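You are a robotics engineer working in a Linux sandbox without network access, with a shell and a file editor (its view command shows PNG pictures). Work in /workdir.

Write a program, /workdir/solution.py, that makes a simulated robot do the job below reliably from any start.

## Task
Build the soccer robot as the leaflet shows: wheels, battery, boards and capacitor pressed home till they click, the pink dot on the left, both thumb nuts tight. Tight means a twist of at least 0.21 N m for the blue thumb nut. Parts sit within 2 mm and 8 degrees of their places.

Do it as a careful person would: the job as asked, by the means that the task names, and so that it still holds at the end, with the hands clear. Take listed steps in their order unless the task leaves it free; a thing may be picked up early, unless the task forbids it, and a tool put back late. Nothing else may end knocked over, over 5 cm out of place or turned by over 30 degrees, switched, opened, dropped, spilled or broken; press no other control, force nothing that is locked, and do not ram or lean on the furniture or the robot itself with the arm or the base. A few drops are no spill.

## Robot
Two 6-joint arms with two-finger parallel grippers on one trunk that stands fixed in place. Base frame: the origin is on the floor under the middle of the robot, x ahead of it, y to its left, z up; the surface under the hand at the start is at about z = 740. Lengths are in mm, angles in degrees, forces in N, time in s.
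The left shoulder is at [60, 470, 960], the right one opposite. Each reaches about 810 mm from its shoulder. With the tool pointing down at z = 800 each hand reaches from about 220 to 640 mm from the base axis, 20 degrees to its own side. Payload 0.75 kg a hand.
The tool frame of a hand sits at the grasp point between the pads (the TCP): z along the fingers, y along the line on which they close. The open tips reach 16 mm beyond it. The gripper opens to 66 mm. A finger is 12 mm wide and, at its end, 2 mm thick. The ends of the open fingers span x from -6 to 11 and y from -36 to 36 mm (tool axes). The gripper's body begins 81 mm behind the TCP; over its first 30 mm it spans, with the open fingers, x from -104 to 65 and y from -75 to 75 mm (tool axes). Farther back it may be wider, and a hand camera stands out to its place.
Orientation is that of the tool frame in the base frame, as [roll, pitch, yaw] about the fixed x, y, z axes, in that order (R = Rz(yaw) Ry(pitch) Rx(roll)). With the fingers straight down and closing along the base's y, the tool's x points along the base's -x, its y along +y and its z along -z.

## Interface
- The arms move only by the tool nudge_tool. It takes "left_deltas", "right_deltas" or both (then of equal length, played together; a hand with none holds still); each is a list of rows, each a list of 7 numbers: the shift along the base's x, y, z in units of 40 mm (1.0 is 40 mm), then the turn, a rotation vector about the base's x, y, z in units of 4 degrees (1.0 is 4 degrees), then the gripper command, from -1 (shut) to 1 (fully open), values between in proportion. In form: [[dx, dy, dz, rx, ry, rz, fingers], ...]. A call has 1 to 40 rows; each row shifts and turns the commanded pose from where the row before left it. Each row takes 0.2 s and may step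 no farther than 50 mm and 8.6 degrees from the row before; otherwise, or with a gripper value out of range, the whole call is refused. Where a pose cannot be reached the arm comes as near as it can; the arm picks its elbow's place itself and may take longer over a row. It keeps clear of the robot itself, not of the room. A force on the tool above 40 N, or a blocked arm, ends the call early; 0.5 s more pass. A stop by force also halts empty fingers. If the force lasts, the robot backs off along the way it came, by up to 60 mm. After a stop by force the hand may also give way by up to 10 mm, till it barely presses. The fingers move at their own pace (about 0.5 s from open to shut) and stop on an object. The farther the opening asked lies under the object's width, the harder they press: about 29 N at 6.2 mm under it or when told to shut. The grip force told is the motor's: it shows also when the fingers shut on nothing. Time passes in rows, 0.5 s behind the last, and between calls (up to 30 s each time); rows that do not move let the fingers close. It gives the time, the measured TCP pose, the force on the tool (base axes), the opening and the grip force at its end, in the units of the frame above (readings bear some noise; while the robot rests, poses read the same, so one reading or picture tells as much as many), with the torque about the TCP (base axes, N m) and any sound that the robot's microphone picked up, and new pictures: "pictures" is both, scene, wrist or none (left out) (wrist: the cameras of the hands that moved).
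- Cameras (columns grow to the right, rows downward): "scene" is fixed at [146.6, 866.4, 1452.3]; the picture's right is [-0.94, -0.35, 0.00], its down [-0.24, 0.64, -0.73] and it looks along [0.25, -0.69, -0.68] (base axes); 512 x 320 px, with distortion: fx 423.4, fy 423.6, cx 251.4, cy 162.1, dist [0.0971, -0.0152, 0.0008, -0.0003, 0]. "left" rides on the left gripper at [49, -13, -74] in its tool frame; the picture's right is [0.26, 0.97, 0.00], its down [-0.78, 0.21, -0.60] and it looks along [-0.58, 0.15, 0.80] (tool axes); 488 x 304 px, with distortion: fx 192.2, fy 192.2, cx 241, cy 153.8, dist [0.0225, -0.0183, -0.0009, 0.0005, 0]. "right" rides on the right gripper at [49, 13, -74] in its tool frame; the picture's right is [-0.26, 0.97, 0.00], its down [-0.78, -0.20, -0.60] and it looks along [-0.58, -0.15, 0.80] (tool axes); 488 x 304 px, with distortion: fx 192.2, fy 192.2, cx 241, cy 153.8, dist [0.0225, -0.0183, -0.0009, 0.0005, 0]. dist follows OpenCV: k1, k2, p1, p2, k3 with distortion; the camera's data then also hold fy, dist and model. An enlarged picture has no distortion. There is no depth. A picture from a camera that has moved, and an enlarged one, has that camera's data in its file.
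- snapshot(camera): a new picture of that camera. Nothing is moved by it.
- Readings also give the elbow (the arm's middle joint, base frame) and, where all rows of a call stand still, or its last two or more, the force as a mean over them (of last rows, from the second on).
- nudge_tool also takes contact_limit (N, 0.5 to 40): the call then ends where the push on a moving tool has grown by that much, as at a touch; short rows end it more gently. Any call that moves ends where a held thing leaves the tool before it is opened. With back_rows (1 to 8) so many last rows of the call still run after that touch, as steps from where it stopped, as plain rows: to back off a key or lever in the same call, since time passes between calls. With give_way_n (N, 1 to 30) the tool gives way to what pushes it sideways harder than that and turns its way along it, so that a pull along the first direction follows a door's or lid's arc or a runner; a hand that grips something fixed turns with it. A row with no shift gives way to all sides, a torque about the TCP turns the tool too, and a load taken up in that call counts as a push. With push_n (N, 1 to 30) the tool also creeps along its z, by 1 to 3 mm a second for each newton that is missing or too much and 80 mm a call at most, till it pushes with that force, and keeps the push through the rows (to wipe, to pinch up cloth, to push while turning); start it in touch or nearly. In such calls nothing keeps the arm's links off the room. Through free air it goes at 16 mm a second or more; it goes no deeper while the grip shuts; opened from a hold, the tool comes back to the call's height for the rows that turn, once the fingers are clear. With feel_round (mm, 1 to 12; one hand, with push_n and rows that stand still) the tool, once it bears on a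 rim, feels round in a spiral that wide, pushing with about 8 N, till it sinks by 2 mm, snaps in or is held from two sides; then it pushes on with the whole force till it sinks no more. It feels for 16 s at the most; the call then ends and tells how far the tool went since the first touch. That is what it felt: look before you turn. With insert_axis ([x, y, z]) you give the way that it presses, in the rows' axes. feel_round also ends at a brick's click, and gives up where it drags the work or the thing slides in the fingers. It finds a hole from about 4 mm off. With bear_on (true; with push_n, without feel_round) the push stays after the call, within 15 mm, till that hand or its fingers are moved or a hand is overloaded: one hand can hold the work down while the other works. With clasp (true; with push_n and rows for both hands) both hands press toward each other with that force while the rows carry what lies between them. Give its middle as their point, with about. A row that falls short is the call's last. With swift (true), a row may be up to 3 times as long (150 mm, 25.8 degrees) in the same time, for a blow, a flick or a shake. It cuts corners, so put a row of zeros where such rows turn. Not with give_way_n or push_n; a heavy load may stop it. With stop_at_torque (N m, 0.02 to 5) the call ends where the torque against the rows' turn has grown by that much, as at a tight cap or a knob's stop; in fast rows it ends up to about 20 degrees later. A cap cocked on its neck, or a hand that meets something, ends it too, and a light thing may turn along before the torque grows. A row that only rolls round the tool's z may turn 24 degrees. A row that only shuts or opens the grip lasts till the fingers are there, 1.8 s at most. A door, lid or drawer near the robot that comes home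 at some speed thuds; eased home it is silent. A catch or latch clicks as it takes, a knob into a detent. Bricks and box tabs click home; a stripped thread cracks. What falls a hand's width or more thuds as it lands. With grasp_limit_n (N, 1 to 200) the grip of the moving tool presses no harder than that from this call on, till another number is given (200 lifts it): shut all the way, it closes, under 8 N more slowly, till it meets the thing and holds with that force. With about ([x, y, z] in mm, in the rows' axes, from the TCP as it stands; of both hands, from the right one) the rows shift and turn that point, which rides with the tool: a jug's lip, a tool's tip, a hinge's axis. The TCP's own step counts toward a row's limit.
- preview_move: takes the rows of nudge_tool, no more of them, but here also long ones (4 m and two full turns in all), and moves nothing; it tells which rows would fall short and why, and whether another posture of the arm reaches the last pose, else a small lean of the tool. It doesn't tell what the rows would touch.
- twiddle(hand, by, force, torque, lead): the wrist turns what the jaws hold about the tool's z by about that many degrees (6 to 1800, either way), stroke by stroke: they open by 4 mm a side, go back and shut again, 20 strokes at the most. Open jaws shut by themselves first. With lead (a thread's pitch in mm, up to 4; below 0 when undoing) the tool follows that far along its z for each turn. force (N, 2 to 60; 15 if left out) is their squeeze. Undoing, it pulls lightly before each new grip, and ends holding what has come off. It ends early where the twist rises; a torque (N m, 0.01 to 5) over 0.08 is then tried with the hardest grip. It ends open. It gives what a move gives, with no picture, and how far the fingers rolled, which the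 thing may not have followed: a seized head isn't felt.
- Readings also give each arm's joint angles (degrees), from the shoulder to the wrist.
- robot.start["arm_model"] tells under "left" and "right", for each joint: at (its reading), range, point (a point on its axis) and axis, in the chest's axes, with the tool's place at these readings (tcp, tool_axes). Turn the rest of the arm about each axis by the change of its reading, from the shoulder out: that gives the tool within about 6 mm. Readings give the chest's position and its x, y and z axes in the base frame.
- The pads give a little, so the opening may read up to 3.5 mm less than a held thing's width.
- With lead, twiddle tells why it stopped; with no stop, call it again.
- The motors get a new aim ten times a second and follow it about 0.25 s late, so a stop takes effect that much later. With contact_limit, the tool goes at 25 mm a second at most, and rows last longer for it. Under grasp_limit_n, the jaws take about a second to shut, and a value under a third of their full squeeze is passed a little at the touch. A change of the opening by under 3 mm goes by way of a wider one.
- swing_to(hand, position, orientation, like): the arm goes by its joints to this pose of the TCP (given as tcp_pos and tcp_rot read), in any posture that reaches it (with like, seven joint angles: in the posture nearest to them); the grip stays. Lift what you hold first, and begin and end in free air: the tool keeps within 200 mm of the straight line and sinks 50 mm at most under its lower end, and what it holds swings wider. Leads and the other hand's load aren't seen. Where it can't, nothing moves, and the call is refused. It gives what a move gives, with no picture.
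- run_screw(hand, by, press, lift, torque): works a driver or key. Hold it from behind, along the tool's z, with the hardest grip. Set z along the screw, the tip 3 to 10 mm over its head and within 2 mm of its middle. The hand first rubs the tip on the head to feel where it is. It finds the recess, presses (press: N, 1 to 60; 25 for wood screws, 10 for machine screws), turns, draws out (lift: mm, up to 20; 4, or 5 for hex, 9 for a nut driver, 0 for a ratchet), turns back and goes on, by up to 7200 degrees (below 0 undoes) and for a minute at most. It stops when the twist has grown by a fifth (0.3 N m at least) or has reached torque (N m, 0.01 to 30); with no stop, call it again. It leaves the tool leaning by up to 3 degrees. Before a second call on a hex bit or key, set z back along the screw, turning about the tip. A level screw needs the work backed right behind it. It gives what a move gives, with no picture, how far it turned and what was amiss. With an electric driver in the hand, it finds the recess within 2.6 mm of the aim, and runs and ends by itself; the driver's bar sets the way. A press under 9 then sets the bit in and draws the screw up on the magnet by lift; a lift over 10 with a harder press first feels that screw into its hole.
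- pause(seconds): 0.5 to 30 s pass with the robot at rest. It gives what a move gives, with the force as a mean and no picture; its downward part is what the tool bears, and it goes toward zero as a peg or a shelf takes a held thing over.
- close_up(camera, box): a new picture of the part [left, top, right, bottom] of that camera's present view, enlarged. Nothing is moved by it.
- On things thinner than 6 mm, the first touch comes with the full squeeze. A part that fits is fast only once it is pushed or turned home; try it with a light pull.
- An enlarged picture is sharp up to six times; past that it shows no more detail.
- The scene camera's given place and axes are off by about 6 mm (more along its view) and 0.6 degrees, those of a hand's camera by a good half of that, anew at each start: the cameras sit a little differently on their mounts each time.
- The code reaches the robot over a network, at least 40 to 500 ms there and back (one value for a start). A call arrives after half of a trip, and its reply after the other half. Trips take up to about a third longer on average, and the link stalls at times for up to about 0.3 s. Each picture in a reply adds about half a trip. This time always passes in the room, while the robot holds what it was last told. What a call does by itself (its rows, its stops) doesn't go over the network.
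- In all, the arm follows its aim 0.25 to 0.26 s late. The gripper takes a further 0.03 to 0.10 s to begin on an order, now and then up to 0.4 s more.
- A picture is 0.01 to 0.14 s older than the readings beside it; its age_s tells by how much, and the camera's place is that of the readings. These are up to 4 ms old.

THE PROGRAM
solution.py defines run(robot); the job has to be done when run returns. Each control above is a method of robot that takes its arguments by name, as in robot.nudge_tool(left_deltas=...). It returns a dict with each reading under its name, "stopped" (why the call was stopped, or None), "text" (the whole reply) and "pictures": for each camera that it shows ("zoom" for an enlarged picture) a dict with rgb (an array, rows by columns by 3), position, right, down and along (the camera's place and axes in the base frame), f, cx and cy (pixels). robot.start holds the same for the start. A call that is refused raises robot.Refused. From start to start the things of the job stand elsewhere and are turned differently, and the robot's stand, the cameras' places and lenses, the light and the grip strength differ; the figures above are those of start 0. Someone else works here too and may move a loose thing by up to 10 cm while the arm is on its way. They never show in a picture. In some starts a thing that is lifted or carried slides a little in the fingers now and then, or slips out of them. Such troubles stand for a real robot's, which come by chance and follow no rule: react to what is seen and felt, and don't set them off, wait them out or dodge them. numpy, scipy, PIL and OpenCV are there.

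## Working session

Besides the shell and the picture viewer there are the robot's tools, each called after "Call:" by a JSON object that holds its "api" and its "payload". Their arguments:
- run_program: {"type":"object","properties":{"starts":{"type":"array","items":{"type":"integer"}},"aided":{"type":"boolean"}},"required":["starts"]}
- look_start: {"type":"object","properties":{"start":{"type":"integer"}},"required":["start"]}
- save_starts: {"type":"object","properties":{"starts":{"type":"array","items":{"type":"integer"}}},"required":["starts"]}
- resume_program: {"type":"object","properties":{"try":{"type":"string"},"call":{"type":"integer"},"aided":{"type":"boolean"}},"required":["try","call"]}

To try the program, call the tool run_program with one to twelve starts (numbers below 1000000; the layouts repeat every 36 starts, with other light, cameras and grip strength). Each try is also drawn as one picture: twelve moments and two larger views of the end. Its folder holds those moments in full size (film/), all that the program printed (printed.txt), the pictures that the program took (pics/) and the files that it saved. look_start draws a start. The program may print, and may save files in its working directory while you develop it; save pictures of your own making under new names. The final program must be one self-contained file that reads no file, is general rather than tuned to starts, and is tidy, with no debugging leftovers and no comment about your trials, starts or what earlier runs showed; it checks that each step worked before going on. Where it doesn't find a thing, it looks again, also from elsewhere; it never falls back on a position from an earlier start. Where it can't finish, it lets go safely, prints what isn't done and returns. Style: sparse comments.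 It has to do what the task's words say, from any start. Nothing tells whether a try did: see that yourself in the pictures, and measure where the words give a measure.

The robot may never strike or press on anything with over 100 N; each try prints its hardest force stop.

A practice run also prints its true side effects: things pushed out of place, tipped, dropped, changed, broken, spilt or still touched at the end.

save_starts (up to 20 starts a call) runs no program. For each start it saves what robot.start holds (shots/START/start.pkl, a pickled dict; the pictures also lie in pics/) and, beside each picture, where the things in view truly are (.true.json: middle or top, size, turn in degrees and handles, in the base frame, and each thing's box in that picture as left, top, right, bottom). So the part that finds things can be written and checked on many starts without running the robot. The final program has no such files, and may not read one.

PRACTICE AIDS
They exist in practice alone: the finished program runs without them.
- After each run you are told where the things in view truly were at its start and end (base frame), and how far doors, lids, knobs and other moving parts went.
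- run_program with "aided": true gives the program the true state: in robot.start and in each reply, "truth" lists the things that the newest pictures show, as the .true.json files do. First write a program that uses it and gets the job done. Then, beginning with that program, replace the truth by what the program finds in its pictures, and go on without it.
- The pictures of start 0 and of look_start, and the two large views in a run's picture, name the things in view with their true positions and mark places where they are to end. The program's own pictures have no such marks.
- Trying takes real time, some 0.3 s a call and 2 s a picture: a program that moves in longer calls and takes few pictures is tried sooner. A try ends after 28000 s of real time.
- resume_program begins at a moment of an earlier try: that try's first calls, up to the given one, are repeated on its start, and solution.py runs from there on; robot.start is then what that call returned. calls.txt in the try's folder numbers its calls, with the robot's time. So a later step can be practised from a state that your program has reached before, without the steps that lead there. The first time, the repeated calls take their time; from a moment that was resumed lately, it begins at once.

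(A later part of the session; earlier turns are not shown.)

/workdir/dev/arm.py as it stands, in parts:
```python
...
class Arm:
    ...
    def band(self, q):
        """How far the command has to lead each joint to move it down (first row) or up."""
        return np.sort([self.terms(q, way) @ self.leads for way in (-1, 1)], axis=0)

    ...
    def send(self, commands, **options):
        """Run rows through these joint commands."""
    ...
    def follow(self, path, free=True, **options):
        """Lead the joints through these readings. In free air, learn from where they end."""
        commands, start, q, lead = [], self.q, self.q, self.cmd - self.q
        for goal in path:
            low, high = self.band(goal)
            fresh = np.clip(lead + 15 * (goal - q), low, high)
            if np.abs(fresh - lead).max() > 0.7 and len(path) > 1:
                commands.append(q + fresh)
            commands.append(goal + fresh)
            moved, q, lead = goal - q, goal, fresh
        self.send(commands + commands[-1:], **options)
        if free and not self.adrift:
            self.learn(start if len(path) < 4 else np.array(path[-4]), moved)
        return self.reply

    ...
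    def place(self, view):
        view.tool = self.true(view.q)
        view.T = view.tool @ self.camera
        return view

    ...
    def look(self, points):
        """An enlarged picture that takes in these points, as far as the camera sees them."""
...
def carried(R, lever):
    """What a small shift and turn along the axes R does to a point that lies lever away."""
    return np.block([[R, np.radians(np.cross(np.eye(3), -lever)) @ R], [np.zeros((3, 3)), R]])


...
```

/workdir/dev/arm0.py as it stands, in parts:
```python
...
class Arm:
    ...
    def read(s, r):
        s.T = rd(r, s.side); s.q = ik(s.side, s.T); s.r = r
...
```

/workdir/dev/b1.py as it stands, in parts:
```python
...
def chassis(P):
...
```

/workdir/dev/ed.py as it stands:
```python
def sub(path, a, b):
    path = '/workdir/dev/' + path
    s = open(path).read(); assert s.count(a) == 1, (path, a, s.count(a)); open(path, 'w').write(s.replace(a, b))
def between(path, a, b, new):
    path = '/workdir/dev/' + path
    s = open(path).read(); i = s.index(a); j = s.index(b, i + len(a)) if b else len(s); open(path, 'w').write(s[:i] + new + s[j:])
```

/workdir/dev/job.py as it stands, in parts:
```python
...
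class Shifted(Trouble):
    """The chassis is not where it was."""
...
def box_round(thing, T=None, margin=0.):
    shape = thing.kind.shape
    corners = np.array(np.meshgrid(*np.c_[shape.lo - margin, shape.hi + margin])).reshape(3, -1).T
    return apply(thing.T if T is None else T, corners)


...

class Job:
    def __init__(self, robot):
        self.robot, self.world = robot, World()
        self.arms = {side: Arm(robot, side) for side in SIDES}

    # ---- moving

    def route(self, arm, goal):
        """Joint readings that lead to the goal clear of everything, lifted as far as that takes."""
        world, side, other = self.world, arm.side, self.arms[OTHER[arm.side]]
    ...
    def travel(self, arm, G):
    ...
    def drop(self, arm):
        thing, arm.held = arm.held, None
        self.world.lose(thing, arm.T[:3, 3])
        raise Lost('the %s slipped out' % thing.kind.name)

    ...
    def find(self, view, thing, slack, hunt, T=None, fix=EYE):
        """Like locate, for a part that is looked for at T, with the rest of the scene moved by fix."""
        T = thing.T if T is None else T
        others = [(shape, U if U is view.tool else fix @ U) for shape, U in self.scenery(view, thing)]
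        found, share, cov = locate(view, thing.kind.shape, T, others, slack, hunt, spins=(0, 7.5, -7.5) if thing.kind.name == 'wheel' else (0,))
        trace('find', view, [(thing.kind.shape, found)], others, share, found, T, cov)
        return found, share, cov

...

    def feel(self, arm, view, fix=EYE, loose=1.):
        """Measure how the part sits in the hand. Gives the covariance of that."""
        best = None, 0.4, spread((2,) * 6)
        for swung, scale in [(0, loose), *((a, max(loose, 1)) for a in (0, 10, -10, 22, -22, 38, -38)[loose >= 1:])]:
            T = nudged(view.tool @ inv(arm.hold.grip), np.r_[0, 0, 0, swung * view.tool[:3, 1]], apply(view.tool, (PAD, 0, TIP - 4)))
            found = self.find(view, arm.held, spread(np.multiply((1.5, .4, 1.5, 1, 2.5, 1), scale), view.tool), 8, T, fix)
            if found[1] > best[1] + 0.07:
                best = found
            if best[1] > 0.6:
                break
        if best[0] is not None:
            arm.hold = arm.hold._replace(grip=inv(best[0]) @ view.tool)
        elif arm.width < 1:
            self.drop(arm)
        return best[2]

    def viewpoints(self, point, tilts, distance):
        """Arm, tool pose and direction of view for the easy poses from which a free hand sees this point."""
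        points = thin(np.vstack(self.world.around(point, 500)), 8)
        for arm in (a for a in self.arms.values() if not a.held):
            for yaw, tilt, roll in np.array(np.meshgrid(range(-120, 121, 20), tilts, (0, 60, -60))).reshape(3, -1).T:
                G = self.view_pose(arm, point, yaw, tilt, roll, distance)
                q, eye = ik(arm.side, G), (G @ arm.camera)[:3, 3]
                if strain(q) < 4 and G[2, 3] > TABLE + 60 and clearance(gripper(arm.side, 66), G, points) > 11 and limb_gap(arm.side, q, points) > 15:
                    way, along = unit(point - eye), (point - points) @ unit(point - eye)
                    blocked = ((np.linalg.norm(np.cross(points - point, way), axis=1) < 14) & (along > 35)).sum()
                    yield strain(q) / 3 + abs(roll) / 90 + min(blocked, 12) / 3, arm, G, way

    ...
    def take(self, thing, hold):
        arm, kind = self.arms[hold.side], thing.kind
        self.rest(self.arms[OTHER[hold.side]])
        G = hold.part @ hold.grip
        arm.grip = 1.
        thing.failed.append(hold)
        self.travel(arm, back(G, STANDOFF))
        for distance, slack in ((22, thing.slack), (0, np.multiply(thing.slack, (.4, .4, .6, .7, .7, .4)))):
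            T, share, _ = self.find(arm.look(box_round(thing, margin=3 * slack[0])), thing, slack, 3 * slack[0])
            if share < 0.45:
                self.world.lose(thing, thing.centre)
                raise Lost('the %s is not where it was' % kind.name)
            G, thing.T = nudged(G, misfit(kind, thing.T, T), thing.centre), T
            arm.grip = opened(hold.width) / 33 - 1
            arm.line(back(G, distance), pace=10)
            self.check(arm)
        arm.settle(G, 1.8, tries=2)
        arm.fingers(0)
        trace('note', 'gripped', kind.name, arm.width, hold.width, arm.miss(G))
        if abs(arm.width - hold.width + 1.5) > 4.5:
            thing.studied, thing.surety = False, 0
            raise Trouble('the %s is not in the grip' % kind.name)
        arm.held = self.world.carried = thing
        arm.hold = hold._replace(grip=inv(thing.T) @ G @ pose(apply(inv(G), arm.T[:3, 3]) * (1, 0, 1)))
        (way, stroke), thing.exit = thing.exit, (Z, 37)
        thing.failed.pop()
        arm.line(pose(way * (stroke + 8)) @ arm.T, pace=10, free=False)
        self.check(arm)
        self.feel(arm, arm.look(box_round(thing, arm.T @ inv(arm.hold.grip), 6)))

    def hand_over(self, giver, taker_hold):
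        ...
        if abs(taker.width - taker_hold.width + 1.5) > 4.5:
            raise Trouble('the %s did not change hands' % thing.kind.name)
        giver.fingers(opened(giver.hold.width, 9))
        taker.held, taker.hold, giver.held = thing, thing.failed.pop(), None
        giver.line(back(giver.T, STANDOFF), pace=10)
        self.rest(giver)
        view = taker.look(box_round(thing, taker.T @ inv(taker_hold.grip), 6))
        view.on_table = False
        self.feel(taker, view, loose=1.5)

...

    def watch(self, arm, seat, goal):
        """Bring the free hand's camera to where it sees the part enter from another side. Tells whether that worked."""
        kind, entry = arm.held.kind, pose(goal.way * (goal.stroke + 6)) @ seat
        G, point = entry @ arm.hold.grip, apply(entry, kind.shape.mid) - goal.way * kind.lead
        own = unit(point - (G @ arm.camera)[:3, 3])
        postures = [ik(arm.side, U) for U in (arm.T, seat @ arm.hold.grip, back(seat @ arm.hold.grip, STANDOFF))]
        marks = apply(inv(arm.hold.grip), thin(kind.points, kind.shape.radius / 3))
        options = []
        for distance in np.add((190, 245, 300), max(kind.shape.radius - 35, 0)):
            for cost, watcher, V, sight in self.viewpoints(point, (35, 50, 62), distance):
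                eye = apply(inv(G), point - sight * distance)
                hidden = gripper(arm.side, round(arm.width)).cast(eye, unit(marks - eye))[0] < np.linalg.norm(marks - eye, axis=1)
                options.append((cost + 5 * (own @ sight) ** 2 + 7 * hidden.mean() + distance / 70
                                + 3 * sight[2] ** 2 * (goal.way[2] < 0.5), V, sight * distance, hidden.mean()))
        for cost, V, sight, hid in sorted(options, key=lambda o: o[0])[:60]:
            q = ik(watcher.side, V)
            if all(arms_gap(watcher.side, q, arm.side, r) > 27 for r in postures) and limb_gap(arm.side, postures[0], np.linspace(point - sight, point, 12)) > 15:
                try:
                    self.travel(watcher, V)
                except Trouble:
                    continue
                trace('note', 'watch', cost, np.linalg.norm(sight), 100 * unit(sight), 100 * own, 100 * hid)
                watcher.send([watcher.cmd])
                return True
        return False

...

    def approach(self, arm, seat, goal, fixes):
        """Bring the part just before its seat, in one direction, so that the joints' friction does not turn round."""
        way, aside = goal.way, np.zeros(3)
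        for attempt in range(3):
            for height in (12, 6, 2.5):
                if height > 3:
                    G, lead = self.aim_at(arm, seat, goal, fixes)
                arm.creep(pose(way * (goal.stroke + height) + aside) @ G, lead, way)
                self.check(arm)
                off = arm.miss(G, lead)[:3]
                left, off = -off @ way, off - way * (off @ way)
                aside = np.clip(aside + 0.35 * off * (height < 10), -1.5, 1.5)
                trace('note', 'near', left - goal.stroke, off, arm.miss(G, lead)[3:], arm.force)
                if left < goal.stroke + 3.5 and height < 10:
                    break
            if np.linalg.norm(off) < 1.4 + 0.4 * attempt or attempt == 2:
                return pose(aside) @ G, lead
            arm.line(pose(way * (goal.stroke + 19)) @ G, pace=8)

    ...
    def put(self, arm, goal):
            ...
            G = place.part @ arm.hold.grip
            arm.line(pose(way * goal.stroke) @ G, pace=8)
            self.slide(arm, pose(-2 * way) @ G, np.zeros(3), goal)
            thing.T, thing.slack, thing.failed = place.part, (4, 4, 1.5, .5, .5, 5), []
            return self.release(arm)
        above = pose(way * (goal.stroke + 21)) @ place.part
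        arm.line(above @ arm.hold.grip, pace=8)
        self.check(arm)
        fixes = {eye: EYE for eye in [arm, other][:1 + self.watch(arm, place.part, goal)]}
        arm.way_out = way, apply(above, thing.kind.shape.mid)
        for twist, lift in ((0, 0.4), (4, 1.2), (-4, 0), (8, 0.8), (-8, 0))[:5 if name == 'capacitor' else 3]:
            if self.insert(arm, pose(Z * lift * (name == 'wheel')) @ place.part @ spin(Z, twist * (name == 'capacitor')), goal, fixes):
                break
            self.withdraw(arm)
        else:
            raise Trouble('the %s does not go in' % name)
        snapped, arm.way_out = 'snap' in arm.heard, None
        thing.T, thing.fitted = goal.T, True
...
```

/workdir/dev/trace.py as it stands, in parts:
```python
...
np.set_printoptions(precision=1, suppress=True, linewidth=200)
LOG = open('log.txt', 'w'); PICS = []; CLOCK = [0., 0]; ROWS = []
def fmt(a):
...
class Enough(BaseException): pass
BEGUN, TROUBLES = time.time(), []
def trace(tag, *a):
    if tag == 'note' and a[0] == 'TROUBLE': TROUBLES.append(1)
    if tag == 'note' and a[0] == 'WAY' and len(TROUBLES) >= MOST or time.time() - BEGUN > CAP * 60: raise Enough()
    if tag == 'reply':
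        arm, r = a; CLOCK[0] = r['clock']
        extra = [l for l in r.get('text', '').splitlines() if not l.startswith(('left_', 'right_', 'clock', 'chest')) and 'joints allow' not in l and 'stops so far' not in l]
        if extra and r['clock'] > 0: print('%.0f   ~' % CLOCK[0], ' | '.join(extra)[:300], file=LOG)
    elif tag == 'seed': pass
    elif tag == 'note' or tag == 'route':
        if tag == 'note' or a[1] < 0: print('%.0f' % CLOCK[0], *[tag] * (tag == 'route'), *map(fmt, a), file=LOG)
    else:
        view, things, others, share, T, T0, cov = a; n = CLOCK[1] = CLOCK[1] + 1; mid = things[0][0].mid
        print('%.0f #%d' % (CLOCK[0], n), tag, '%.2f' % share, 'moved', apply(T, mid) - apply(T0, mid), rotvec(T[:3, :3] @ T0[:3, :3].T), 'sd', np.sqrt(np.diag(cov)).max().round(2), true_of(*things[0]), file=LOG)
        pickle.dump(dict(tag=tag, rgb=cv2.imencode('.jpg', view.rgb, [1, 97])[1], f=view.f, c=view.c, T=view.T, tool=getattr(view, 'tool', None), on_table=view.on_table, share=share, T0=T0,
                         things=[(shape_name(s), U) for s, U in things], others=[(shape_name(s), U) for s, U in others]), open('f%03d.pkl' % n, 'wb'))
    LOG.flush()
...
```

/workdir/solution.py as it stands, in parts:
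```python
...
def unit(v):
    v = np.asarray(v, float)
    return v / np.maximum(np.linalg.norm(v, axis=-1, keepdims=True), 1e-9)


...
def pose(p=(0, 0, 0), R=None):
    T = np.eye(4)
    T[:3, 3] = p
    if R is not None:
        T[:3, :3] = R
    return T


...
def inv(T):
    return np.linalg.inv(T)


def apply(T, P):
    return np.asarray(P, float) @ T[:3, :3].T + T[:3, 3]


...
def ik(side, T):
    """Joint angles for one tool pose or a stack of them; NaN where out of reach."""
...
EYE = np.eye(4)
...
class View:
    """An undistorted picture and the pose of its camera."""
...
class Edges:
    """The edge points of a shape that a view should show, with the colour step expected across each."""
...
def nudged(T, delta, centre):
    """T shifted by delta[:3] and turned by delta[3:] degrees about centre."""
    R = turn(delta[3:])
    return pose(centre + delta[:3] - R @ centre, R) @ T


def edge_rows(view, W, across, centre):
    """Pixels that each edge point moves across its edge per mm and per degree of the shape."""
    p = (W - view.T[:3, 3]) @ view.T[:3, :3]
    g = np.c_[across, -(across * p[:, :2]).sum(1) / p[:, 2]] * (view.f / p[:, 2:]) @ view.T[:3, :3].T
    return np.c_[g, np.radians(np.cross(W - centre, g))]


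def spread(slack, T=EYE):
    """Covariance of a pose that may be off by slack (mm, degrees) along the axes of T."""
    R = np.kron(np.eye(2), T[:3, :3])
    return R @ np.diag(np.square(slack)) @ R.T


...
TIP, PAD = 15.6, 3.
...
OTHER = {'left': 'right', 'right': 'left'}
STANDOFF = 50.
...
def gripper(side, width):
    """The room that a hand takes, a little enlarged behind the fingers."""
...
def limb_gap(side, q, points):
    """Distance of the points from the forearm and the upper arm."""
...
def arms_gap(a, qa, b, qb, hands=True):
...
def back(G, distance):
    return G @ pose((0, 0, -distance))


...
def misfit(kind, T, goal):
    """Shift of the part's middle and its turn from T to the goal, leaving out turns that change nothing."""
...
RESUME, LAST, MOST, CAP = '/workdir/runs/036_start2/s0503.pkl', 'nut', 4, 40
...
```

View /workdir/v/m.png

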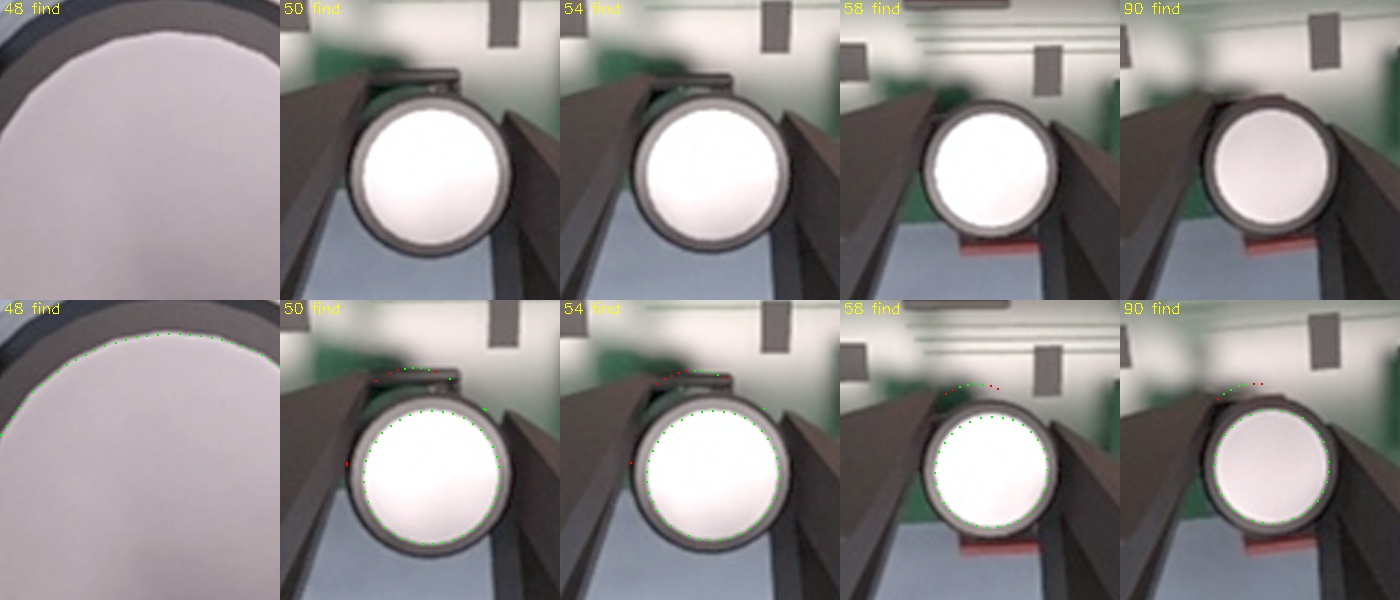

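```bash
cd /workdir && cat > /tmp/e3.py <<'EOF'
exec(open('/workdir/dev/ed.py').read())
between('job.py', "    def feel(self", "    def viewpoints(", '''    def grope(self, arm, view, tool, fix=EYE, doubt=0):
        """Look for the held part where the hand at tool should have it. It may have swung between the pads."""
        thing, T, pads = arm.held, tool @ inv(arm.hold.grip), apply(tool, (PAD, 0, TIP - 4))
        lever = carried(np.eye(3), apply(T, thing.kind.shape.mid) - pads)
        slack = lever @ spread((1.5, .4, 1.5, 1, 4, 1), tool) @ lever.T + spread((0, 0, 0, 0, 0, 5 * (thing.kind.name == 'capacitor')), T) + doubt
        best = T, 0.35, slack
        for swung in (0, 10, -10, 22, -22, 38, -38):
            found = self.find(view, thing, slack, 8, nudged(T, np.r_[0, 0, 0, swung * tool[:3, 1]], pads), fix)
            if found[1] > best[1] + 0.07:
                best = found
            if best[1] > 0.6:
                break
        return best

    def feel(self, arm, view, fix=EYE):
        """Measure how the part sits in the hand. Gives the covariance of that."""
        T, share, cov = self.grope(arm, view, view.tool, fix)
        arm.hold = arm.hold._replace(grip=inv(T) @ view.tool)
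        if share < 0.4 and arm.width < 1:
            self.drop(arm)
        return cov

''')
sub('job.py', "self.feel(taker, view, loose=1.5)", "self.feel(taker, view)")
sub('job.py', '''        arm.hold = hold._replace(grip=inv(thing.T) @ G @ pose(apply(inv(G), arm.T[:3, 3]) * (1, 0, 1)))
''', '''        aligning = np.degrees(np.cross(thing.T[:3, :3] @ hold.grip[:3, 1], G[:3, 1]))
        aligning -= thing.T[:3, 2] * (aligning @ thing.T[:3, 2]) * (kind.name == 'capacitor')
        T = nudged(thing.T, np.r_[0, 0, 0, aligning], apply(G, (PAD, 0, TIP - 4)))
        arm.hold = hold._replace(grip=inv(T) @ G @ pose(apply(inv(G), arm.T[:3, 3]) * (1, 0, 1)))
''')
between('job.py', "    def watch(self", "    def approach(self", '''    def promise(self, arm, T, V, watcher, doubt):
        """The covariance that is left of doubt about the held part at T once the watcher has seen it from V."""
        shape, camera = arm.held.kind.shape, V @ watcher.camera
        centre = apply(T, shape.mid)
        view = View(dict(rgb=np.zeros((304, 488, 3)), f=500, cx=244, cy=402, position=camera[:3, 3],
                         **dict(zip(('right', 'down', 'along'), camera[:3, :3].T))))
        others = [(t.kind.shape, t.T) for t in self.world.things if t.fitted] + [(gripper(arm.side, round(arm.width)), T @ arm.hold.grip)]
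        e, H = Edges(view, shape, T, others, 8, 60), np.eye(6) / 400
        if len(e.P):
            W, _, across = e.place(T)
            J = edge_rows(view, W, across, centre)
            H = H + 0.5 * J.T @ (J * e.weight[:, None])
        return np.linalg.inv(np.linalg.inv(doubt) + np.linalg.inv(np.linalg.inv(H) + bias(view, centre)))

    def watch(self, arm, seat, goal, doubt):
        """Bring the free hand's camera to where it best sees what the hand's own cannot. Tells whether that worked."""
        kind, watcher, entry = arm.held.kind, self.arms[OTHER[arm.side]], pose(goal.way * (goal.stroke + 12)) @ seat
        point = apply(entry, kind.shape.mid) - goal.way * kind.lead
        tip = carried(np.eye(3), -goal.way * kind.lead)
        tip = np.vstack([(np.eye(3) - 0.8 * np.outer(goal.way, goal.way)) @ tip[:3], 0.15 * (np.eye(3) - kind.round * np.outer(seat[:3, 2], seat[:3, 2])) @ tip[3:]])
        postures = [ik(arm.side, U) for U in (arm.T, seat @ arm.hold.grip, back(seat @ arm.hold.grip, STANDOFF))]
        spots = [(cost + distance / 120, V, sight * distance) for distance in np.add((190, 245, 300), max(kind.shape.radius - 35, 0))
                 for cost, _, V, sight in self.viewpoints(point, (35, 50, 62), distance)]
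        options = []
        for cost, V, sight in sorted(spots, key=lambda s: s[0]):
            if options and cost + 2.5 > min(o[0] for o in options):
                break
            q = ik(watcher.side, V)
            if all(unit(sight) @ unit(o[2]) < 0.98 for o in options) and all(arms_gap(watcher.side, q, arm.side, r) > 27 for r in postures) and limb_gap(
                    arm.side, postures[0], np.linspace(point - sight, point, 12)) > 15:
                options.append((cost + 5 * np.sqrt(np.trace(tip @ self.promise(arm, entry, V, watcher, doubt) @ tip.T)), V, sight, cost))
        for cost, V, sight, c0 in sorted(options, key=lambda o: o[0])[:3]:
            try:
                self.travel(watcher, V)
            except Trouble:
                continue
            trace('note', 'watch', len(options), c0, (cost - c0) / 5, np.sqrt(np.trace(tip @ doubt @ tip.T)), np.linalg.norm(sight), 100 * unit(sight), 100 * unit(point - (arm.T @ arm.camera)[:3, 3]))
            watcher.send([watcher.cmd])
            return True
        return False

    def glimpse(self, arm, eye, seat, fixes):
        """A picture of the held part and its seat, and the covariance (about the part) with which it shows the chassis; None if it does not."""
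        thing, T = arm.held, arm.T @ inv(arm.hold.grip)
        view = eye.look(np.vstack([box_round(thing, T, 5), box_round(thing, seat, 38)]))
        fix, cov = self.sight(view, fixes[eye])
        if fix is None:
            return view, None
        fixes[eye], lever = fix, carried(np.eye(3), apply(T, thing.kind.shape.mid) - self.world.chassis.centre)
        return view, 2 * lever @ cov @ lever.T + bias(view, apply(T, thing.kind.shape.mid))

    def aim_at(self, arm, seat, goal, fixes):
        """Look at the part and its seat with the cameras in fixes. Gives the tool's pose at the seat, the part's leading point and the covariance."""
        kind, way, watcher = arm.held.kind, goal.way, self.arms[OTHER[arm.side]]
        view, own = self.glimpse(arm, arm, seat, fixes)
        in_hand = 2 * self.feel(arm, view, fixes[arm])
        doubt = in_hand + (spread((2, 2, 2, .6, .6, 1)) if own is None else own)
        tool = inv(fixes[arm]) @ arm.T
        T = tool @ inv(arm.hold.grip)
        view, other = self.glimpse(arm, watcher, seat, fixes) if watcher in fixes else (None, None)
        if other is not None:
            seen, share, cov = self.grope(arm, view, fixes[watcher] @ tool, fixes[watcher], spread((2.5, 2.5, 2.5, 1, 1, 1)))
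            if share > 0.45:
                centre, gain = apply(T, kind.shape.mid), np.linalg.inv(doubt + 2 * cov + other)
                news = misfit(kind, T, inv(fixes[watcher]) @ seen)
                trace('note', 'news', news, news @ gain @ news, in_hand @ gain @ news)
                arm.hold = arm.hold._replace(grip=inv(nudged(T, in_hand @ gain @ news, centre)) @ tool)
                T, doubt = nudged(T, doubt @ gain @ news, centre), doubt - doubt @ gain @ doubt
        elif own is None and watcher in fixes:
            raise Shifted('the chassis is not where it was')
        height = np.clip(-misfit(kind, T, seat)[:3] @ way, 0, goal.stroke)
        miss = misfit(kind, T, pose(way * height) @ seat)
        trace('note', 'aim', miss, np.sqrt(np.diag(doubt)))
        G = pose(-way * height) @ nudged(arm.T, miss, apply(arm.T @ inv(arm.hold.grip), kind.shape.mid))
        return G, apply(inv(arm.hold.grip), kind.shape.mid) - kind.lead * way @ arm.T[:3, :3], doubt

''')
sub('job.py', "                    G, lead = self.aim_at(arm, seat, goal, fixes)\n                arm.creep", "                    G, lead, _ = self.aim_at(arm, seat, goal, fixes)\n                arm.creep")
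sub('job.py', "            G, lead = self.aim_at(arm, seat, goal, fixes)\n            was, left", "            G, lead, _ = self.aim_at(arm, seat, goal, fixes)\n            was, left")
sub('job.py', '''        fixes = {eye: EYE for eye in [arm, other][:1 + self.watch(arm, place.part, goal)]}
''', '''        fixes = {arm: EYE}
        if self.watch(arm, place.part, goal, self.aim_at(arm, place.part, goal, fixes)[2]):
            fixes[other] = EYE
''')
sub('job.py', "class Job:\n", '''def bias(view, p):
    """Covariance of what no fit can tell: edges that lie a little off the model's put a thing nearer or farther."""
    sight = np.r_[p - view.T[:3, 3], 0, 0, 0]
    return spread([0.25] * 6) + np.outer(sight, sight) / 110 ** 2


class Job:
''')
sub('arm.py', "        self.send(commands + commands[-1:], **options)\n", "        self.send(commands + commands[-1:], **options)\n        trace('joints', self, start, path, commands, free)\n")
sub('trace.py', "    elif tag == 'seed': pass\n", '''    elif tag == 'seed': pass
    elif tag == 'joints':
        arm, start, path, commands, free = a
        pickle.dump(dict(t=CLOCK[0], side=arm.side, start=start, path=np.array(path), commands=np.array(commands), free=free, q=arm.q, band=arm.band(arm.q), force=arm.force, held=arm.held and arm.held.kind.name), JOINTS); JOINTS.flush()
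''')
sub('trace.py', "PICS = []; CLOCK = [0., 0]; ROWS = []", "CLOCK = [0., 0]; JOINTS = open('joints.pkl', 'wb')")
sub('trace.py', "    if tag == 'note' and a[0] == 'WAY' and len(TROUBLES) >= MOST or time.time() - BEGUN > CAP * 60: raise Enough()\n",
 "    if len(TROUBLES) >= MOST or time.time() - BEGUN > CAP * 60: print(CLOCK[0], *a[:2], file=LOG); raise Enough()\n")
EOF
python3 /tmp/e3.py; CAP=25 MOST=1 ./go nut 037_start2 556 && python3 dev/lint.py solution.py
```

```text
unused: ['overlay']
unknown attrs: set()
```

Call:
{"api": "resume_program", "payload": {"try": "037_start2", "call": 556, "aided": true}}

```text
start 2: the program ran to its end; ended at 1786 s after 425 calls; force stops 0; side effects: none; picture: runs/038_start2/film.png
truly, at the start (base frame, mm): gear motor middle [518.0, 162.0, 774.0], turned 53.0 degrees; gear motor middle [595.0, 144.0, 774.0], turned 154.0 degrees; gear motor middle [274.0, 104.0, 774.0], turned -96.0 degrees; gear motor middle [274.0, -160.0, 774.0], turned -103.0 degrees; kicker solenoid middle [619.0, 392.0, 752.0], turned -87.0 degrees; green circuit deck middle [533.0, -285.0, 766.0], turned -90.0 degrees; black marker bar middle [314.0, -315.0, 756.0], turned -91.0 degrees; white spacer middle [331.0, -169.0, 760.0], turned -121.0 degrees; white spacer middle [584.0, -63.0, 760.0], turned 129.0 degrees; yellow robot wheel middle [363.0, 109.0, 748.0], turned -85.0 degrees; yellow robot wheel middle [313.0, 190.0, 748.0], turned -15.0 degrees; yellow robot wheel middle [343.0, 281.0, 748.0], turned 164.0 degrees; yellow robot wheel middle [597.0, 259.0, 748.0], turned -93.0 degrees; orange battery middle [555.0, -439.0, 753.0], turned 28.0 degrees; red driver board middle [394.0, -253.0, 768.0],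 turned -90.0 degrees; blue control board middle [394.0, -329.0, 768.0], turned -90.0 degrees
truly, at the end (base frame, mm): gear motor middle [494.0, -107.0, 789.0], turned 43.0 degrees; kicker solenoid middle [396.0, -59.0, 786.0], turned -92.0 degrees; green circuit deck middle [457.0, -61.0, 811.0], turned -92.0 degrees; black marker bar middle [454.0, -60.0, 849.0], turned -92.0 degrees; white spacer middle [457.0, 5.0, 825.0], turned 23.0 degrees; yellow robot wheel middle [514.0, -128.0, 789.0], turned -137.0 degrees; yellow robot wheel middle [518.0, 3.0, 788.0], turned -47.0 degrees; yellow robot wheel middle [395.0, -135.0, 789.0], turned 144.0 degrees; yellow robot wheel middle [399.0, 17.0, 789.0], turned 33.0 degrees; orange battery middle [454.0, -63.0, 819.0], turned -92.0 degrees; red driver board middle [499.0, -36.0, 829.0], turned -92.0 degrees; blue control board middle [497.0, -90.0, 829.0], turned -92.0 degrees; black capacitor middle [406.0, -34.0, 828.0], turned -91.0 degrees; blue thumb nut middle [453.0, -127.0, 861.0], turned -79.0 degrees; robot base plate middle [458.0, -61.0, 820.0], turned -92.0 degrees; leaflet middle [789.0, -57.0, 873.0], turned -98.0 degrees
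                                                                   ^^^^^^^^^^^^^^
<run_path>.Enough
```

```bash
cd /workdir; ./sm 038_start2; W=150 ./tl 038_start2 0 1500 'sight\|find\|meet\|near\|down\|aim' | head -70
```

```text
   1041 studied capacitor 4 0.57 0.61 [-0.4 0.2 -1. -0.5 0.8 0. ]
1041:capR-hand(14.1) 1066:capR-hand(5.3) 1105:capL(0.1) [ok capacitor 644]
   1203 studied blue 3 0.90 0.92 [-0.4 1.4 1.6 -0.5 -0.1 -0.5]
1203:bluR(0.6) 1215:bluR(0.0) [ok blue 693]
   1300 studied red 3 0.87 0.89 [-0.4 1.4 0.6 -0.6 2.1 0. ]
1300:redR(0.6) 1314:redR(0.2) [ok red 734]
1350:spaR(0.0) 1371:spaR(0.0) [ok spacer 777]
1412:spaR(6.0) 1432:spaR(1.7) [ok spacer 820]
1479:barR(0.5) 1502:barR(0.0) [ok bar 866]
1553:nutR(0.0) 1572:nutR(0.0) [ok nut 909]
   if len(TROUBLES) >= MOST or time.time() - BEGUN > CAP * 60: print(CLOCK[0], *a[:2], file=LOG); raise Enough()
1041 studied capacitor 4 0.57 0.61 [-0.4 0.2 -1. -0.5 0.8 0 ]
1041 keyed 300 103.3 9.5
1041 WAY capacitor right 14.1 None left [0.4 0.7 0.5 -3.4 -5.9 12.6]
1064 gripped capacitor 20.8 22 [-4.6 1.6 -2.6 0 0.9 0.3]
1066 WAY capacitor right 5.3 None left [0.4 0.8 0.4 -3.2 -6.5 12.9]
1091 taken 20.6 22 [-0.9 -0.9 0.4 -0.3 0.1 0 ]
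1105 WAY capacitor left 0.1 True None [0.2 -0.1 -1. 0.1 0 46.4]
1118 watch 11 1.6 0.6 1.2 190.0 [1.2 94.9 -31.4] [47.1 -14.3 -87.1]
1118 news [-0.2 0.8 -1.2 0.1 0.3 1.9] 2.0 [0.1 0 -0.2 0.1 0.2 0.5]
1121 news [0.4 0.2 -1.8 0.4 0 0.7] 2.7 [0.3 -0.1 -0.7 0.2 0.5 0.7]
1126 news [0.3 0.4 -0.3 0.5 0.3 1.2] 0.2 [0.1 0 -0.1 0.1 0 0.7]
1128 news [0.4 0 -0.3 0.3 -0.3 -0.5] 0.2 [0.2 -0.1 -0.2 0 -0.1 -0.3]
1140 rocked 10.4 [-0.7 0.3 0 0.2 0.2 0.1] [-0.8 2.8 0.3] 
1142 news [-1.8 1.4 -1. 4.2 6.2 0.6] 5.3 [-1.9 0.3 -0.5 1.5 6. -0.2]
1142 left 8.2 [0.1 1.7 0 2. -0.9 0.5] [9.8 -18.1 1.6] 
1150 rocked 6.5 [0.2 0.3 0 0 -0.1 0 ] [-7.3 12.1 2.2] 
1152 news [0.4 0.1 0.3 0.8 1. -0.3] 1.0 [0.1 0 -0.1 0.3 0.4 -0.3]
1152 left 5.4 [0.3 1.2 0 -0.3 -0.5 0.3] [-2.3 5.5 6.5] 
1158 news [0.3 -0.1 -0.6 0.7 0.3 -0.1] 0.2 [0.3 0 -0.4 0.3 0.3 -0.2]
1158 left 1.8 [0.3 1.4 0 -0.7 -0.6 -0.1] [3.6 -8.7 9.9] 
1160 ~ heard: snap
1160 push 6 [0.3 0.7 0.2 0.2 0 0.1] [8.6 -15.3 13.8] heard: snap None
1166 after [-0.2 -0.5 0.1 0.3 -0.1 0 ] [0.3 0.9 0.4 1.1 0.6 3. ]
1166 SAVED capacitor call 644
1203 studied blue 3 0.90 0.92 [-0.4 1.4 1.6 -0.5 -0.1 -0.5]
1203 WAY blue right 0.6 True None [0 0.2 -1. 0 1.6 46. ]
1213 gripped blue 3.1 1.6 [0.8 -0.9 0.2 -0.3 -0.3 -0.2]
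1215 WAY blue right 0.0 True None [0 0.2 -1. -0.8 3. 45.3]
1232 watch 5 2.0 0.6 1.4 245.0 [85.1 -14.3 -50.6] [12.1 44. -89. ]
1233 news [0.7 0.4 -5.4 1. 3. 0.3] 25.8 [0.4 1.1 -3.3 -0.1 0.8 0 ]
1236 news [0.4 -1. -0.7 2. 1. -0.2] 5.9 [0 -0.2 -0.1 1.4 0 -0.2]
1247 rocked 5.5 [-0.8 -0.7 0 -0.4 0.4 0 ] [13.4 10.8 -0.2] 
1248 news [1.4 -0.3 -0.2 1.4 0.8 0.1] 1.3 [-0.1 0 0.4 1.2 -0.1 0.1]
1248 left 6.6 [-1.1 -0.8 0 -0.4 1.1 -0.3] [13.8 9.9 0.2] 
1257 ~ heard: snap
1257 rocked -0.7 [0.4 0.4 0 0.1 -0.2 -0.2] [-11. -8.4 -0.8] heard: snap
1262 after [0.5 -0.3 -0.8 0.3 2.7 -0.3] [0.9 0.3 0.5 0.5 0.9 1.1]
1262 SAVED blue call 693
1300 studied red 3 0.87 0.89 [-0.4 1.4 0.6 -0.6 2.1 0 ]
1300 WAY red right 0.6 True None [0 0.3 -0.9 0 -5.4 44.1]
1312 gripped red 3.1 1.6 [0.6 -1. 1. 0.3 0 0.2]
1314 WAY red right 0.2 True None [0 0.3 -0.9 -1.3 -4.2 43. ]
1330 watch 15 2.0 0.7 1.7 245.0 [85.7 -10 -50.6] [-9.5 -13.4 -98.6]
1331 news [1. -1.2 -5.6 -0.7 4. -1. ] 12.3 [-0.6 -0.4 -2.8 -0.7 0.6 -0.2]
1333 news [2. 0.7 1.1 0.3 -0.3 -0.1] 2.2 [0.2 0.5 1.2 0.4 0 0 ]
1343 rocked 3.1 [0 0.6 0 0.5 0 0 ] [-2.5 -1.6 1. ] 
1344 ~ heard: snap
1350 after [0.2 -0.2 -0.6 0.3 3.6 -0.1] [0.7 0.3 0.4 0.5 0.8 0.9]
1350 SAVED red call 734
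1350 WAY spacer right 0.0 True None [0 0 -1. 3. 0 40.6]
1369 gripped spacer 16.5 18 [1.6 -0.4 0.1 -0.2 -0.1 -0.1]
1371 WAY spacer right 0.0 True None [0 0 -1. 1.4 -0.1 40.5]
1384 watch 12 2.0 0.6 1.1 245.0 [-7.4 -94.6 -31.6] [37. -10.4 -92.3]
1385 news [0.5 3. -3.4 -0.3 0.5 0 ] 0.8 [0.1 0 -0.2 0 0.1 0 ]
1387 news [-0.2 0.7 -1.3 -0.1 0.7 0 ] 1.0 [0 0 -0.1 0 0.2 0 ]
1406 left 1.2 [0 -0.7 0 0.1 -1.1 0 ] [-3. -4.7 7.4] 
1412 after [-0.2 -0.2 -0.2 0 0.4 0 ] [0.3 1.6 0.8 1.2 0.6 3. ]
1412 after [0 1.2 0.6 -0.1 0.5 0 ] [0.3 0.3 0.4 0.5 0.6 3. ]
1412 SAVED spacer call 777
1412 WAY spacer right 6.0 True None [-0.6 0 -0.8 3.2 0 40.5]
1430 gripped spacer 16.9 18 [-0.5 0.2 -0.9 0.1 0.2 -0.4]
1432 WAY spacer right 1.7 True None [-0.5 0.4 -0.8 2.6 -1.5 40.9]
1447 watch 1 1.6 0.5 1.2 190.0 [-28.7 -90.4 -31.6] [72.7 -29.7 -61.9]
1448 news [3.8 1. -4.1 -1.2 1.2 0 ] 28.3 [0.6 -0.3 -0.4 0.3 0.7 0 ]
1450 news [2.4 2.5 -1. -0.8 0.6 0 ] 6.2 [0.3 -0.1 -0.2 0.1 0.3 0 ]
1464 rocked 33.1 [0.6 -0.4 0 0.2 0 0 ] [1.8 2.9 1.7] 
1472 news [0.8 0.1 -0.4 -0.3 -0.2 0 ] 0.5 [0.2 -0.1 -0.2 0 0.2 0 ]
1472 left -0.1 [-0.1 0.2 0 0.2 -1.4 0 ] [-2.8 -2.5 7.1] 
1479 after [0.4 1.3 0.7 -0.8 0.5 0 ] [0.6 1.5 0.8 0.8 0.9 3. ]
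1479 after [0.1 0.6 0.2 -0.3 0.3 0 ] [0.3 0.3 0.3 0.4 0.5 3. ]
```

```bash
cd /workdir && W=200 ./tl 038_start2 1500 9999 'sight\|find\|meet\|near\|aim\|news' | head -90
```

```text
1500 gripped bar 43.2 44 [-0.2 -0.9 -0.6 -0.3 -0.2 0 ]
1502 WAY bar right 0.0 True None [0 0 -1. 0.1 4.3 13.9]
1517 watch 13 2.0 0.7 1.5 240.0 [30.4 -89.9 -31.6] [13.8 42.8 -89.3]
1524 down 27.6 28.4 [0.5 0.3 0 0 0 0 ] [5.6 6.2 -2.3] 
1525 down 25.1 28.5 [0 -0.1 0 -0.2 0.1 0 ] [11. 11.4 -0.8] 
1530 rocked 24.7 [0.5 -2.6 0 -0.2 0.1 0 ] [5. 5.6 4.9] 
1531 down 22.2 24.6 [0.5 -2.5 0 -0.4 0.4 0 ] [3.1 5.5 9.6] 
1532 down 20.1 24.5 [0.8 -2.1 0 -0.3 0.3 0 ] [4.2 6.9 12.3] 
1532 left 24.9 [1.3 -2.3 0 0.3 0.4 -0.2] [4.2 6.9 12.3] 
1534 down 22.4 24.9 [1.6 -1.7 0 -0.2 -0.1 -0.3] [-10.6 -9.4 2.9] 
1535 down 20.4 24.7 [1.3 -1.8 0 -0.3 0 -0.3] [6. 8.3 14.6] 
1539 rocked 21.5 [0.3 0.2 0 -0.3 0.1 -0.2] [2.3 0.6 2.2] 
1540 down 17.9 18.8 [0.2 0.6 0 0.1 -0.1 -0.2] [-9.5 -12.8 -0.9] 
1541 down 15.4 14.5 [0.2 0.5 0 0 0 -0.2] [5.3 2.8 2.4] 
1542 down 5.5 6.8 [0.1 -0.4 0 -0.2 0 -0.1] [1.7 1.6 2.4] 
1544 down 3.0 3.4 [0.1 0.1 0 0 0 -0.1] [1.6 0.5 3. ] 
1545 down 0.5 1.6 [0.1 -0.1 0 -0.1 0 -0.1] [2. 1.3 3.3] 
1546 down -2.0 0.7 [0.2 0 0 -0.2 0 -0.1] [2.9 2.1 7.4] 
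1547 down -3.8 0.7 [0.2 -0.1 0 -0.2 0.1 -0.1] [1. -0.4 8.8] 
1547 left 0.2 [0.2 -0.3 0 0.2 0.4 0 ] [1. -0.4 8.8] 
1553 after [0.5 -2.6 -1. 0 0.2 0.2] [0.4 1.1 0.6 0.3 0.5 0.3]
1553 after [-0.2 0.5 0.4 0.1 0.9 0.2] [0.3 0.3 0.3 0.3 0.5 0.3]
1553 SAVED bar call 866
1553 WAY nut right 0.0 True None [0 0 -1. 3. 0 20.6]
1570 gripped nut 25.9 28 [1.2 0 0.7 -0.1 -0.3 0 ]
1572 WAY nut right 0.0 True None [0 0 -1. -2.1 3.5 19.2]
1586 watch 8 2.1 0.6 1.1 245.0 [78.2 -53.7 -31.6] [-10.3 42.5 -90 ]
1600 down 10.9 10.8 [0.8 -0.2 0 0 -0.3 0 ] [-9.6 -8.1 -0.6] 
1602 down 8.3 6.1 [1. 0.3 0 -0.1 -0.1 0 ] [2. 2.5 3.3] 
1602 down 3.6 3.7 [-0.1 -0.4 0 -0.1 -0.1 0 ] [-4.1 -3.3 2.3] 
1604 down 1.1 0.8 [0.5 -0.2 0 0 -0.1 0.1] [1.9 0.8 3.5] 
1605 down -1.7 -0.7 [0.2 0.2 0 0 0 0.2] [2.4 2.6 8.2] 
1606 down -4 -0.8 [0 0.1 0 0 0 0.2] [3.1 2.7 12.6] 
1606 left -0.8 [-0.7 0.8 0 -0.3 -0.4 0 ] [3.1 2.7 12.6] 
1612 after [-0.6 0 -0.4 -0.3 1. 0 ] [1. 0.7 0.5 0.6 0.6 3. ]
1612 SAVED nut call 909
1612 stroke right 25 [0 0 -1.]
1633 turned [0.2 -0.1 5.7] [-0.2 0.6 -1. 0 0 0.1] [-0.1 1.1 -0.2 -0.1 0.2 -0.1] [7. 5.1 -4. ] [-0.12, 0.02, 0.04] 26.8 [([454.0, -126.0, 866.0], 89.0)]
1651 turned [0.5 -0.4 5.3] [0.1 -0.6 -1.6 -0.1 -0.1 0 ] [-0.1 0.3 -0.7 0.1 0.4 -0.3] [9.4 9.1 -0.1] [-0.06, 0.01, 0.02] 26.1 [([454.0, -126.0, 865.0], -81.0)]
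1667 turned [0.3 -0.3 4.4] [0.7 0.1 -2.2 -0.2 -0.1 0 ] [0.5 0 -1.5 0.1 0.2 -0.5] [3.4 4.2 -5.4] [-0.02, -0.1, 0.09] 26.1 [([454.0, -126.0, 865.0], 100.0)]
1683 turned [0.3 -0.3 3.9] [1. 0 -2. -0.2 -0.2 0 ] [0.4 0.2 -1.5 0.2 0.1 -0.3] [4.5 5. -6.4] [0.06, -0.18, 0.07] 26.1 [([454.0, -126.0, 864.0], -79.0)]
1699 turned [0.3 -0.4 3.4] [-0.5 0.1 -2.8 -0.2 -0.2 0.1] [0.9 0 -2.3 0.3 0.1 -0.3] [10.7 10.6 -1.4] [-0.25, 0.19, 0.08] 26.1 [([454.0, -126.0, 864.0], 101.0)]
1715 turned [0.3 -0.4 2.9] [1.2 0.2 -2.7 -0.2 -0.3 0.2] [-0.3 0.3 -1.1 0.4 0 -0.3] [11.2 8.6 -1.3] [-0.1, 0.23, 0.04] 26.1 [([454.0, -126.0, 863.0], -78.0)]
1730 turned [0.3 -0.3 2.5] [0.7 0.1 -1.8 0 -0.1 0.3] [-0.3 0.3 -1.6 0.3 0.2 0.1] [3.4 6.2 -7. ] [0.08, -0.15, 0.01] 26.1 [([453.0, -127.0, 863.0], 101.0)]
1746 turned [0.2 -0.4 1.8] [0.5 -1.1 -5.6 -0.1 0 -0.1] [-0.3 0.1 -3.5 0.2 -0.1 -0.2] [10.3 8.5 -3.3] [0.05, -0.03, 0.03] 26.1 [([453.0, -126.0, 862.0], -79.0)]
1762 turned [0.2 -0.4 1.4] [0.3 -0.2 -5.9 0 0.1 0 ] [0 0.1 -4.9 0.2 -0.1 -0.1] [10.8 8.8 -2.6] [0.03, -0.01, 0.09] 25.9 [([453.0, -126.0, 862.0], 101.0)]
1778 turned [0.2 -0.4 0.8] [1.5 -0.1 -5.3 -0.4 -0.1 0 ] [-0.4 0.2 -4.5 0.3 -0.2 0.3] [9.4 7.9 -3.8] [0.05, -0.14, 0.06] 26.1 [([453.0, -126.0, 861.0], -79.0)]
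1779.4 <<run_path>.Arm object at 0x7f922f601810> {'stopped': None, 'text': "clock: 1785.5\nleft_tcp_pos: [380.1, 477.0, 984.2]\nleft_tcp_rot: [177.2, 0.6, 178.6]\nleft_force: [0.4, 0.8, -0.2]\nleft_ft
```

```bash
cd /workdir && ls && wc -l dev/*.py && cat mk go
```

```text
__pycache__
dev
dev_bak1
dev_bak2
go
lg
mk
pics
py
runs
shots
sm
solution.py
start0
tl
v
     5 dev/a2.py
    12 dev/a3.py
   284 dev/arm.py
    50 dev/arm0.py
    48 dev/b1.py
    59 dev/base.py
    27 dev/c1.py
    19 dev/c2.py
    22 dev/c3.py
    25 dev/c4.py
    20 dev/c5.py
     1 dev/cfg.py
    28 dev/d1.py
    22 dev/d2.py
     6 dev/ed.py
    30 dev/feas.py
    10 dev/feas2.py
   261 dev/find.py
   761 dev/job.py
    94 dev/kin.py
    14 dev/lay.py
    13 dev/lint.py
    34 dev/m2.py
    36 dev/m_chassis.py
    47 dev/m_deck.py
    91 dev/m_parts.py
    23 dev/m_wheel.py
    17 dev/mont.py
   263 dev/parts.py
   470 dev/plan.py
    17 dev/rect.py
    11 dev/s1.py
     9 dev/s2.py
     6 dev/s3.py
    19 dev/s4.py
    38 dev/s5.py
    17 dev/s6.py
    26 dev/s7.py
     5 dev/s8.py
    17 dev/show.py
    13 dev/stub.py
    30 dev/sv.py
    35 dev/t1.py
    18 dev/t2.py
    27 dev/t3.py
    45 dev/t4.py
    42 dev/t5.py
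    38 dev/t6.py
    16 dev/t7.py
    20 dev/t8.py
    14 dev/t9.py
    66 dev/tools.py
    83 dev/trace.py
    10 dev/truth.py
   370 dev/vis.py
    11 dev/x.py
  3795 total
#!/bin/bash
cd /workdir/dev; cat kin.py vis.py parts.py arm.py plan.py $(ls find.py 2>/dev/null) job.py trace.py "$@" > ../solution.py; python3 -m py_compile ../solution.py
#!/bin/bash
# go LAST [RUN CALL]
cd /workdir; if [ -n "$2" ]; then R="'$(ls -d /workdir/runs/$2*)/s$(printf %04d $3).pkl'"; else R=None; fi
echo "RESUME, LAST, MOST, CAP = $R, '$1', ${MOST:-4}, ${CAP:-70}" > dev/cfg.py; ./mk cfg.py t7.py
```

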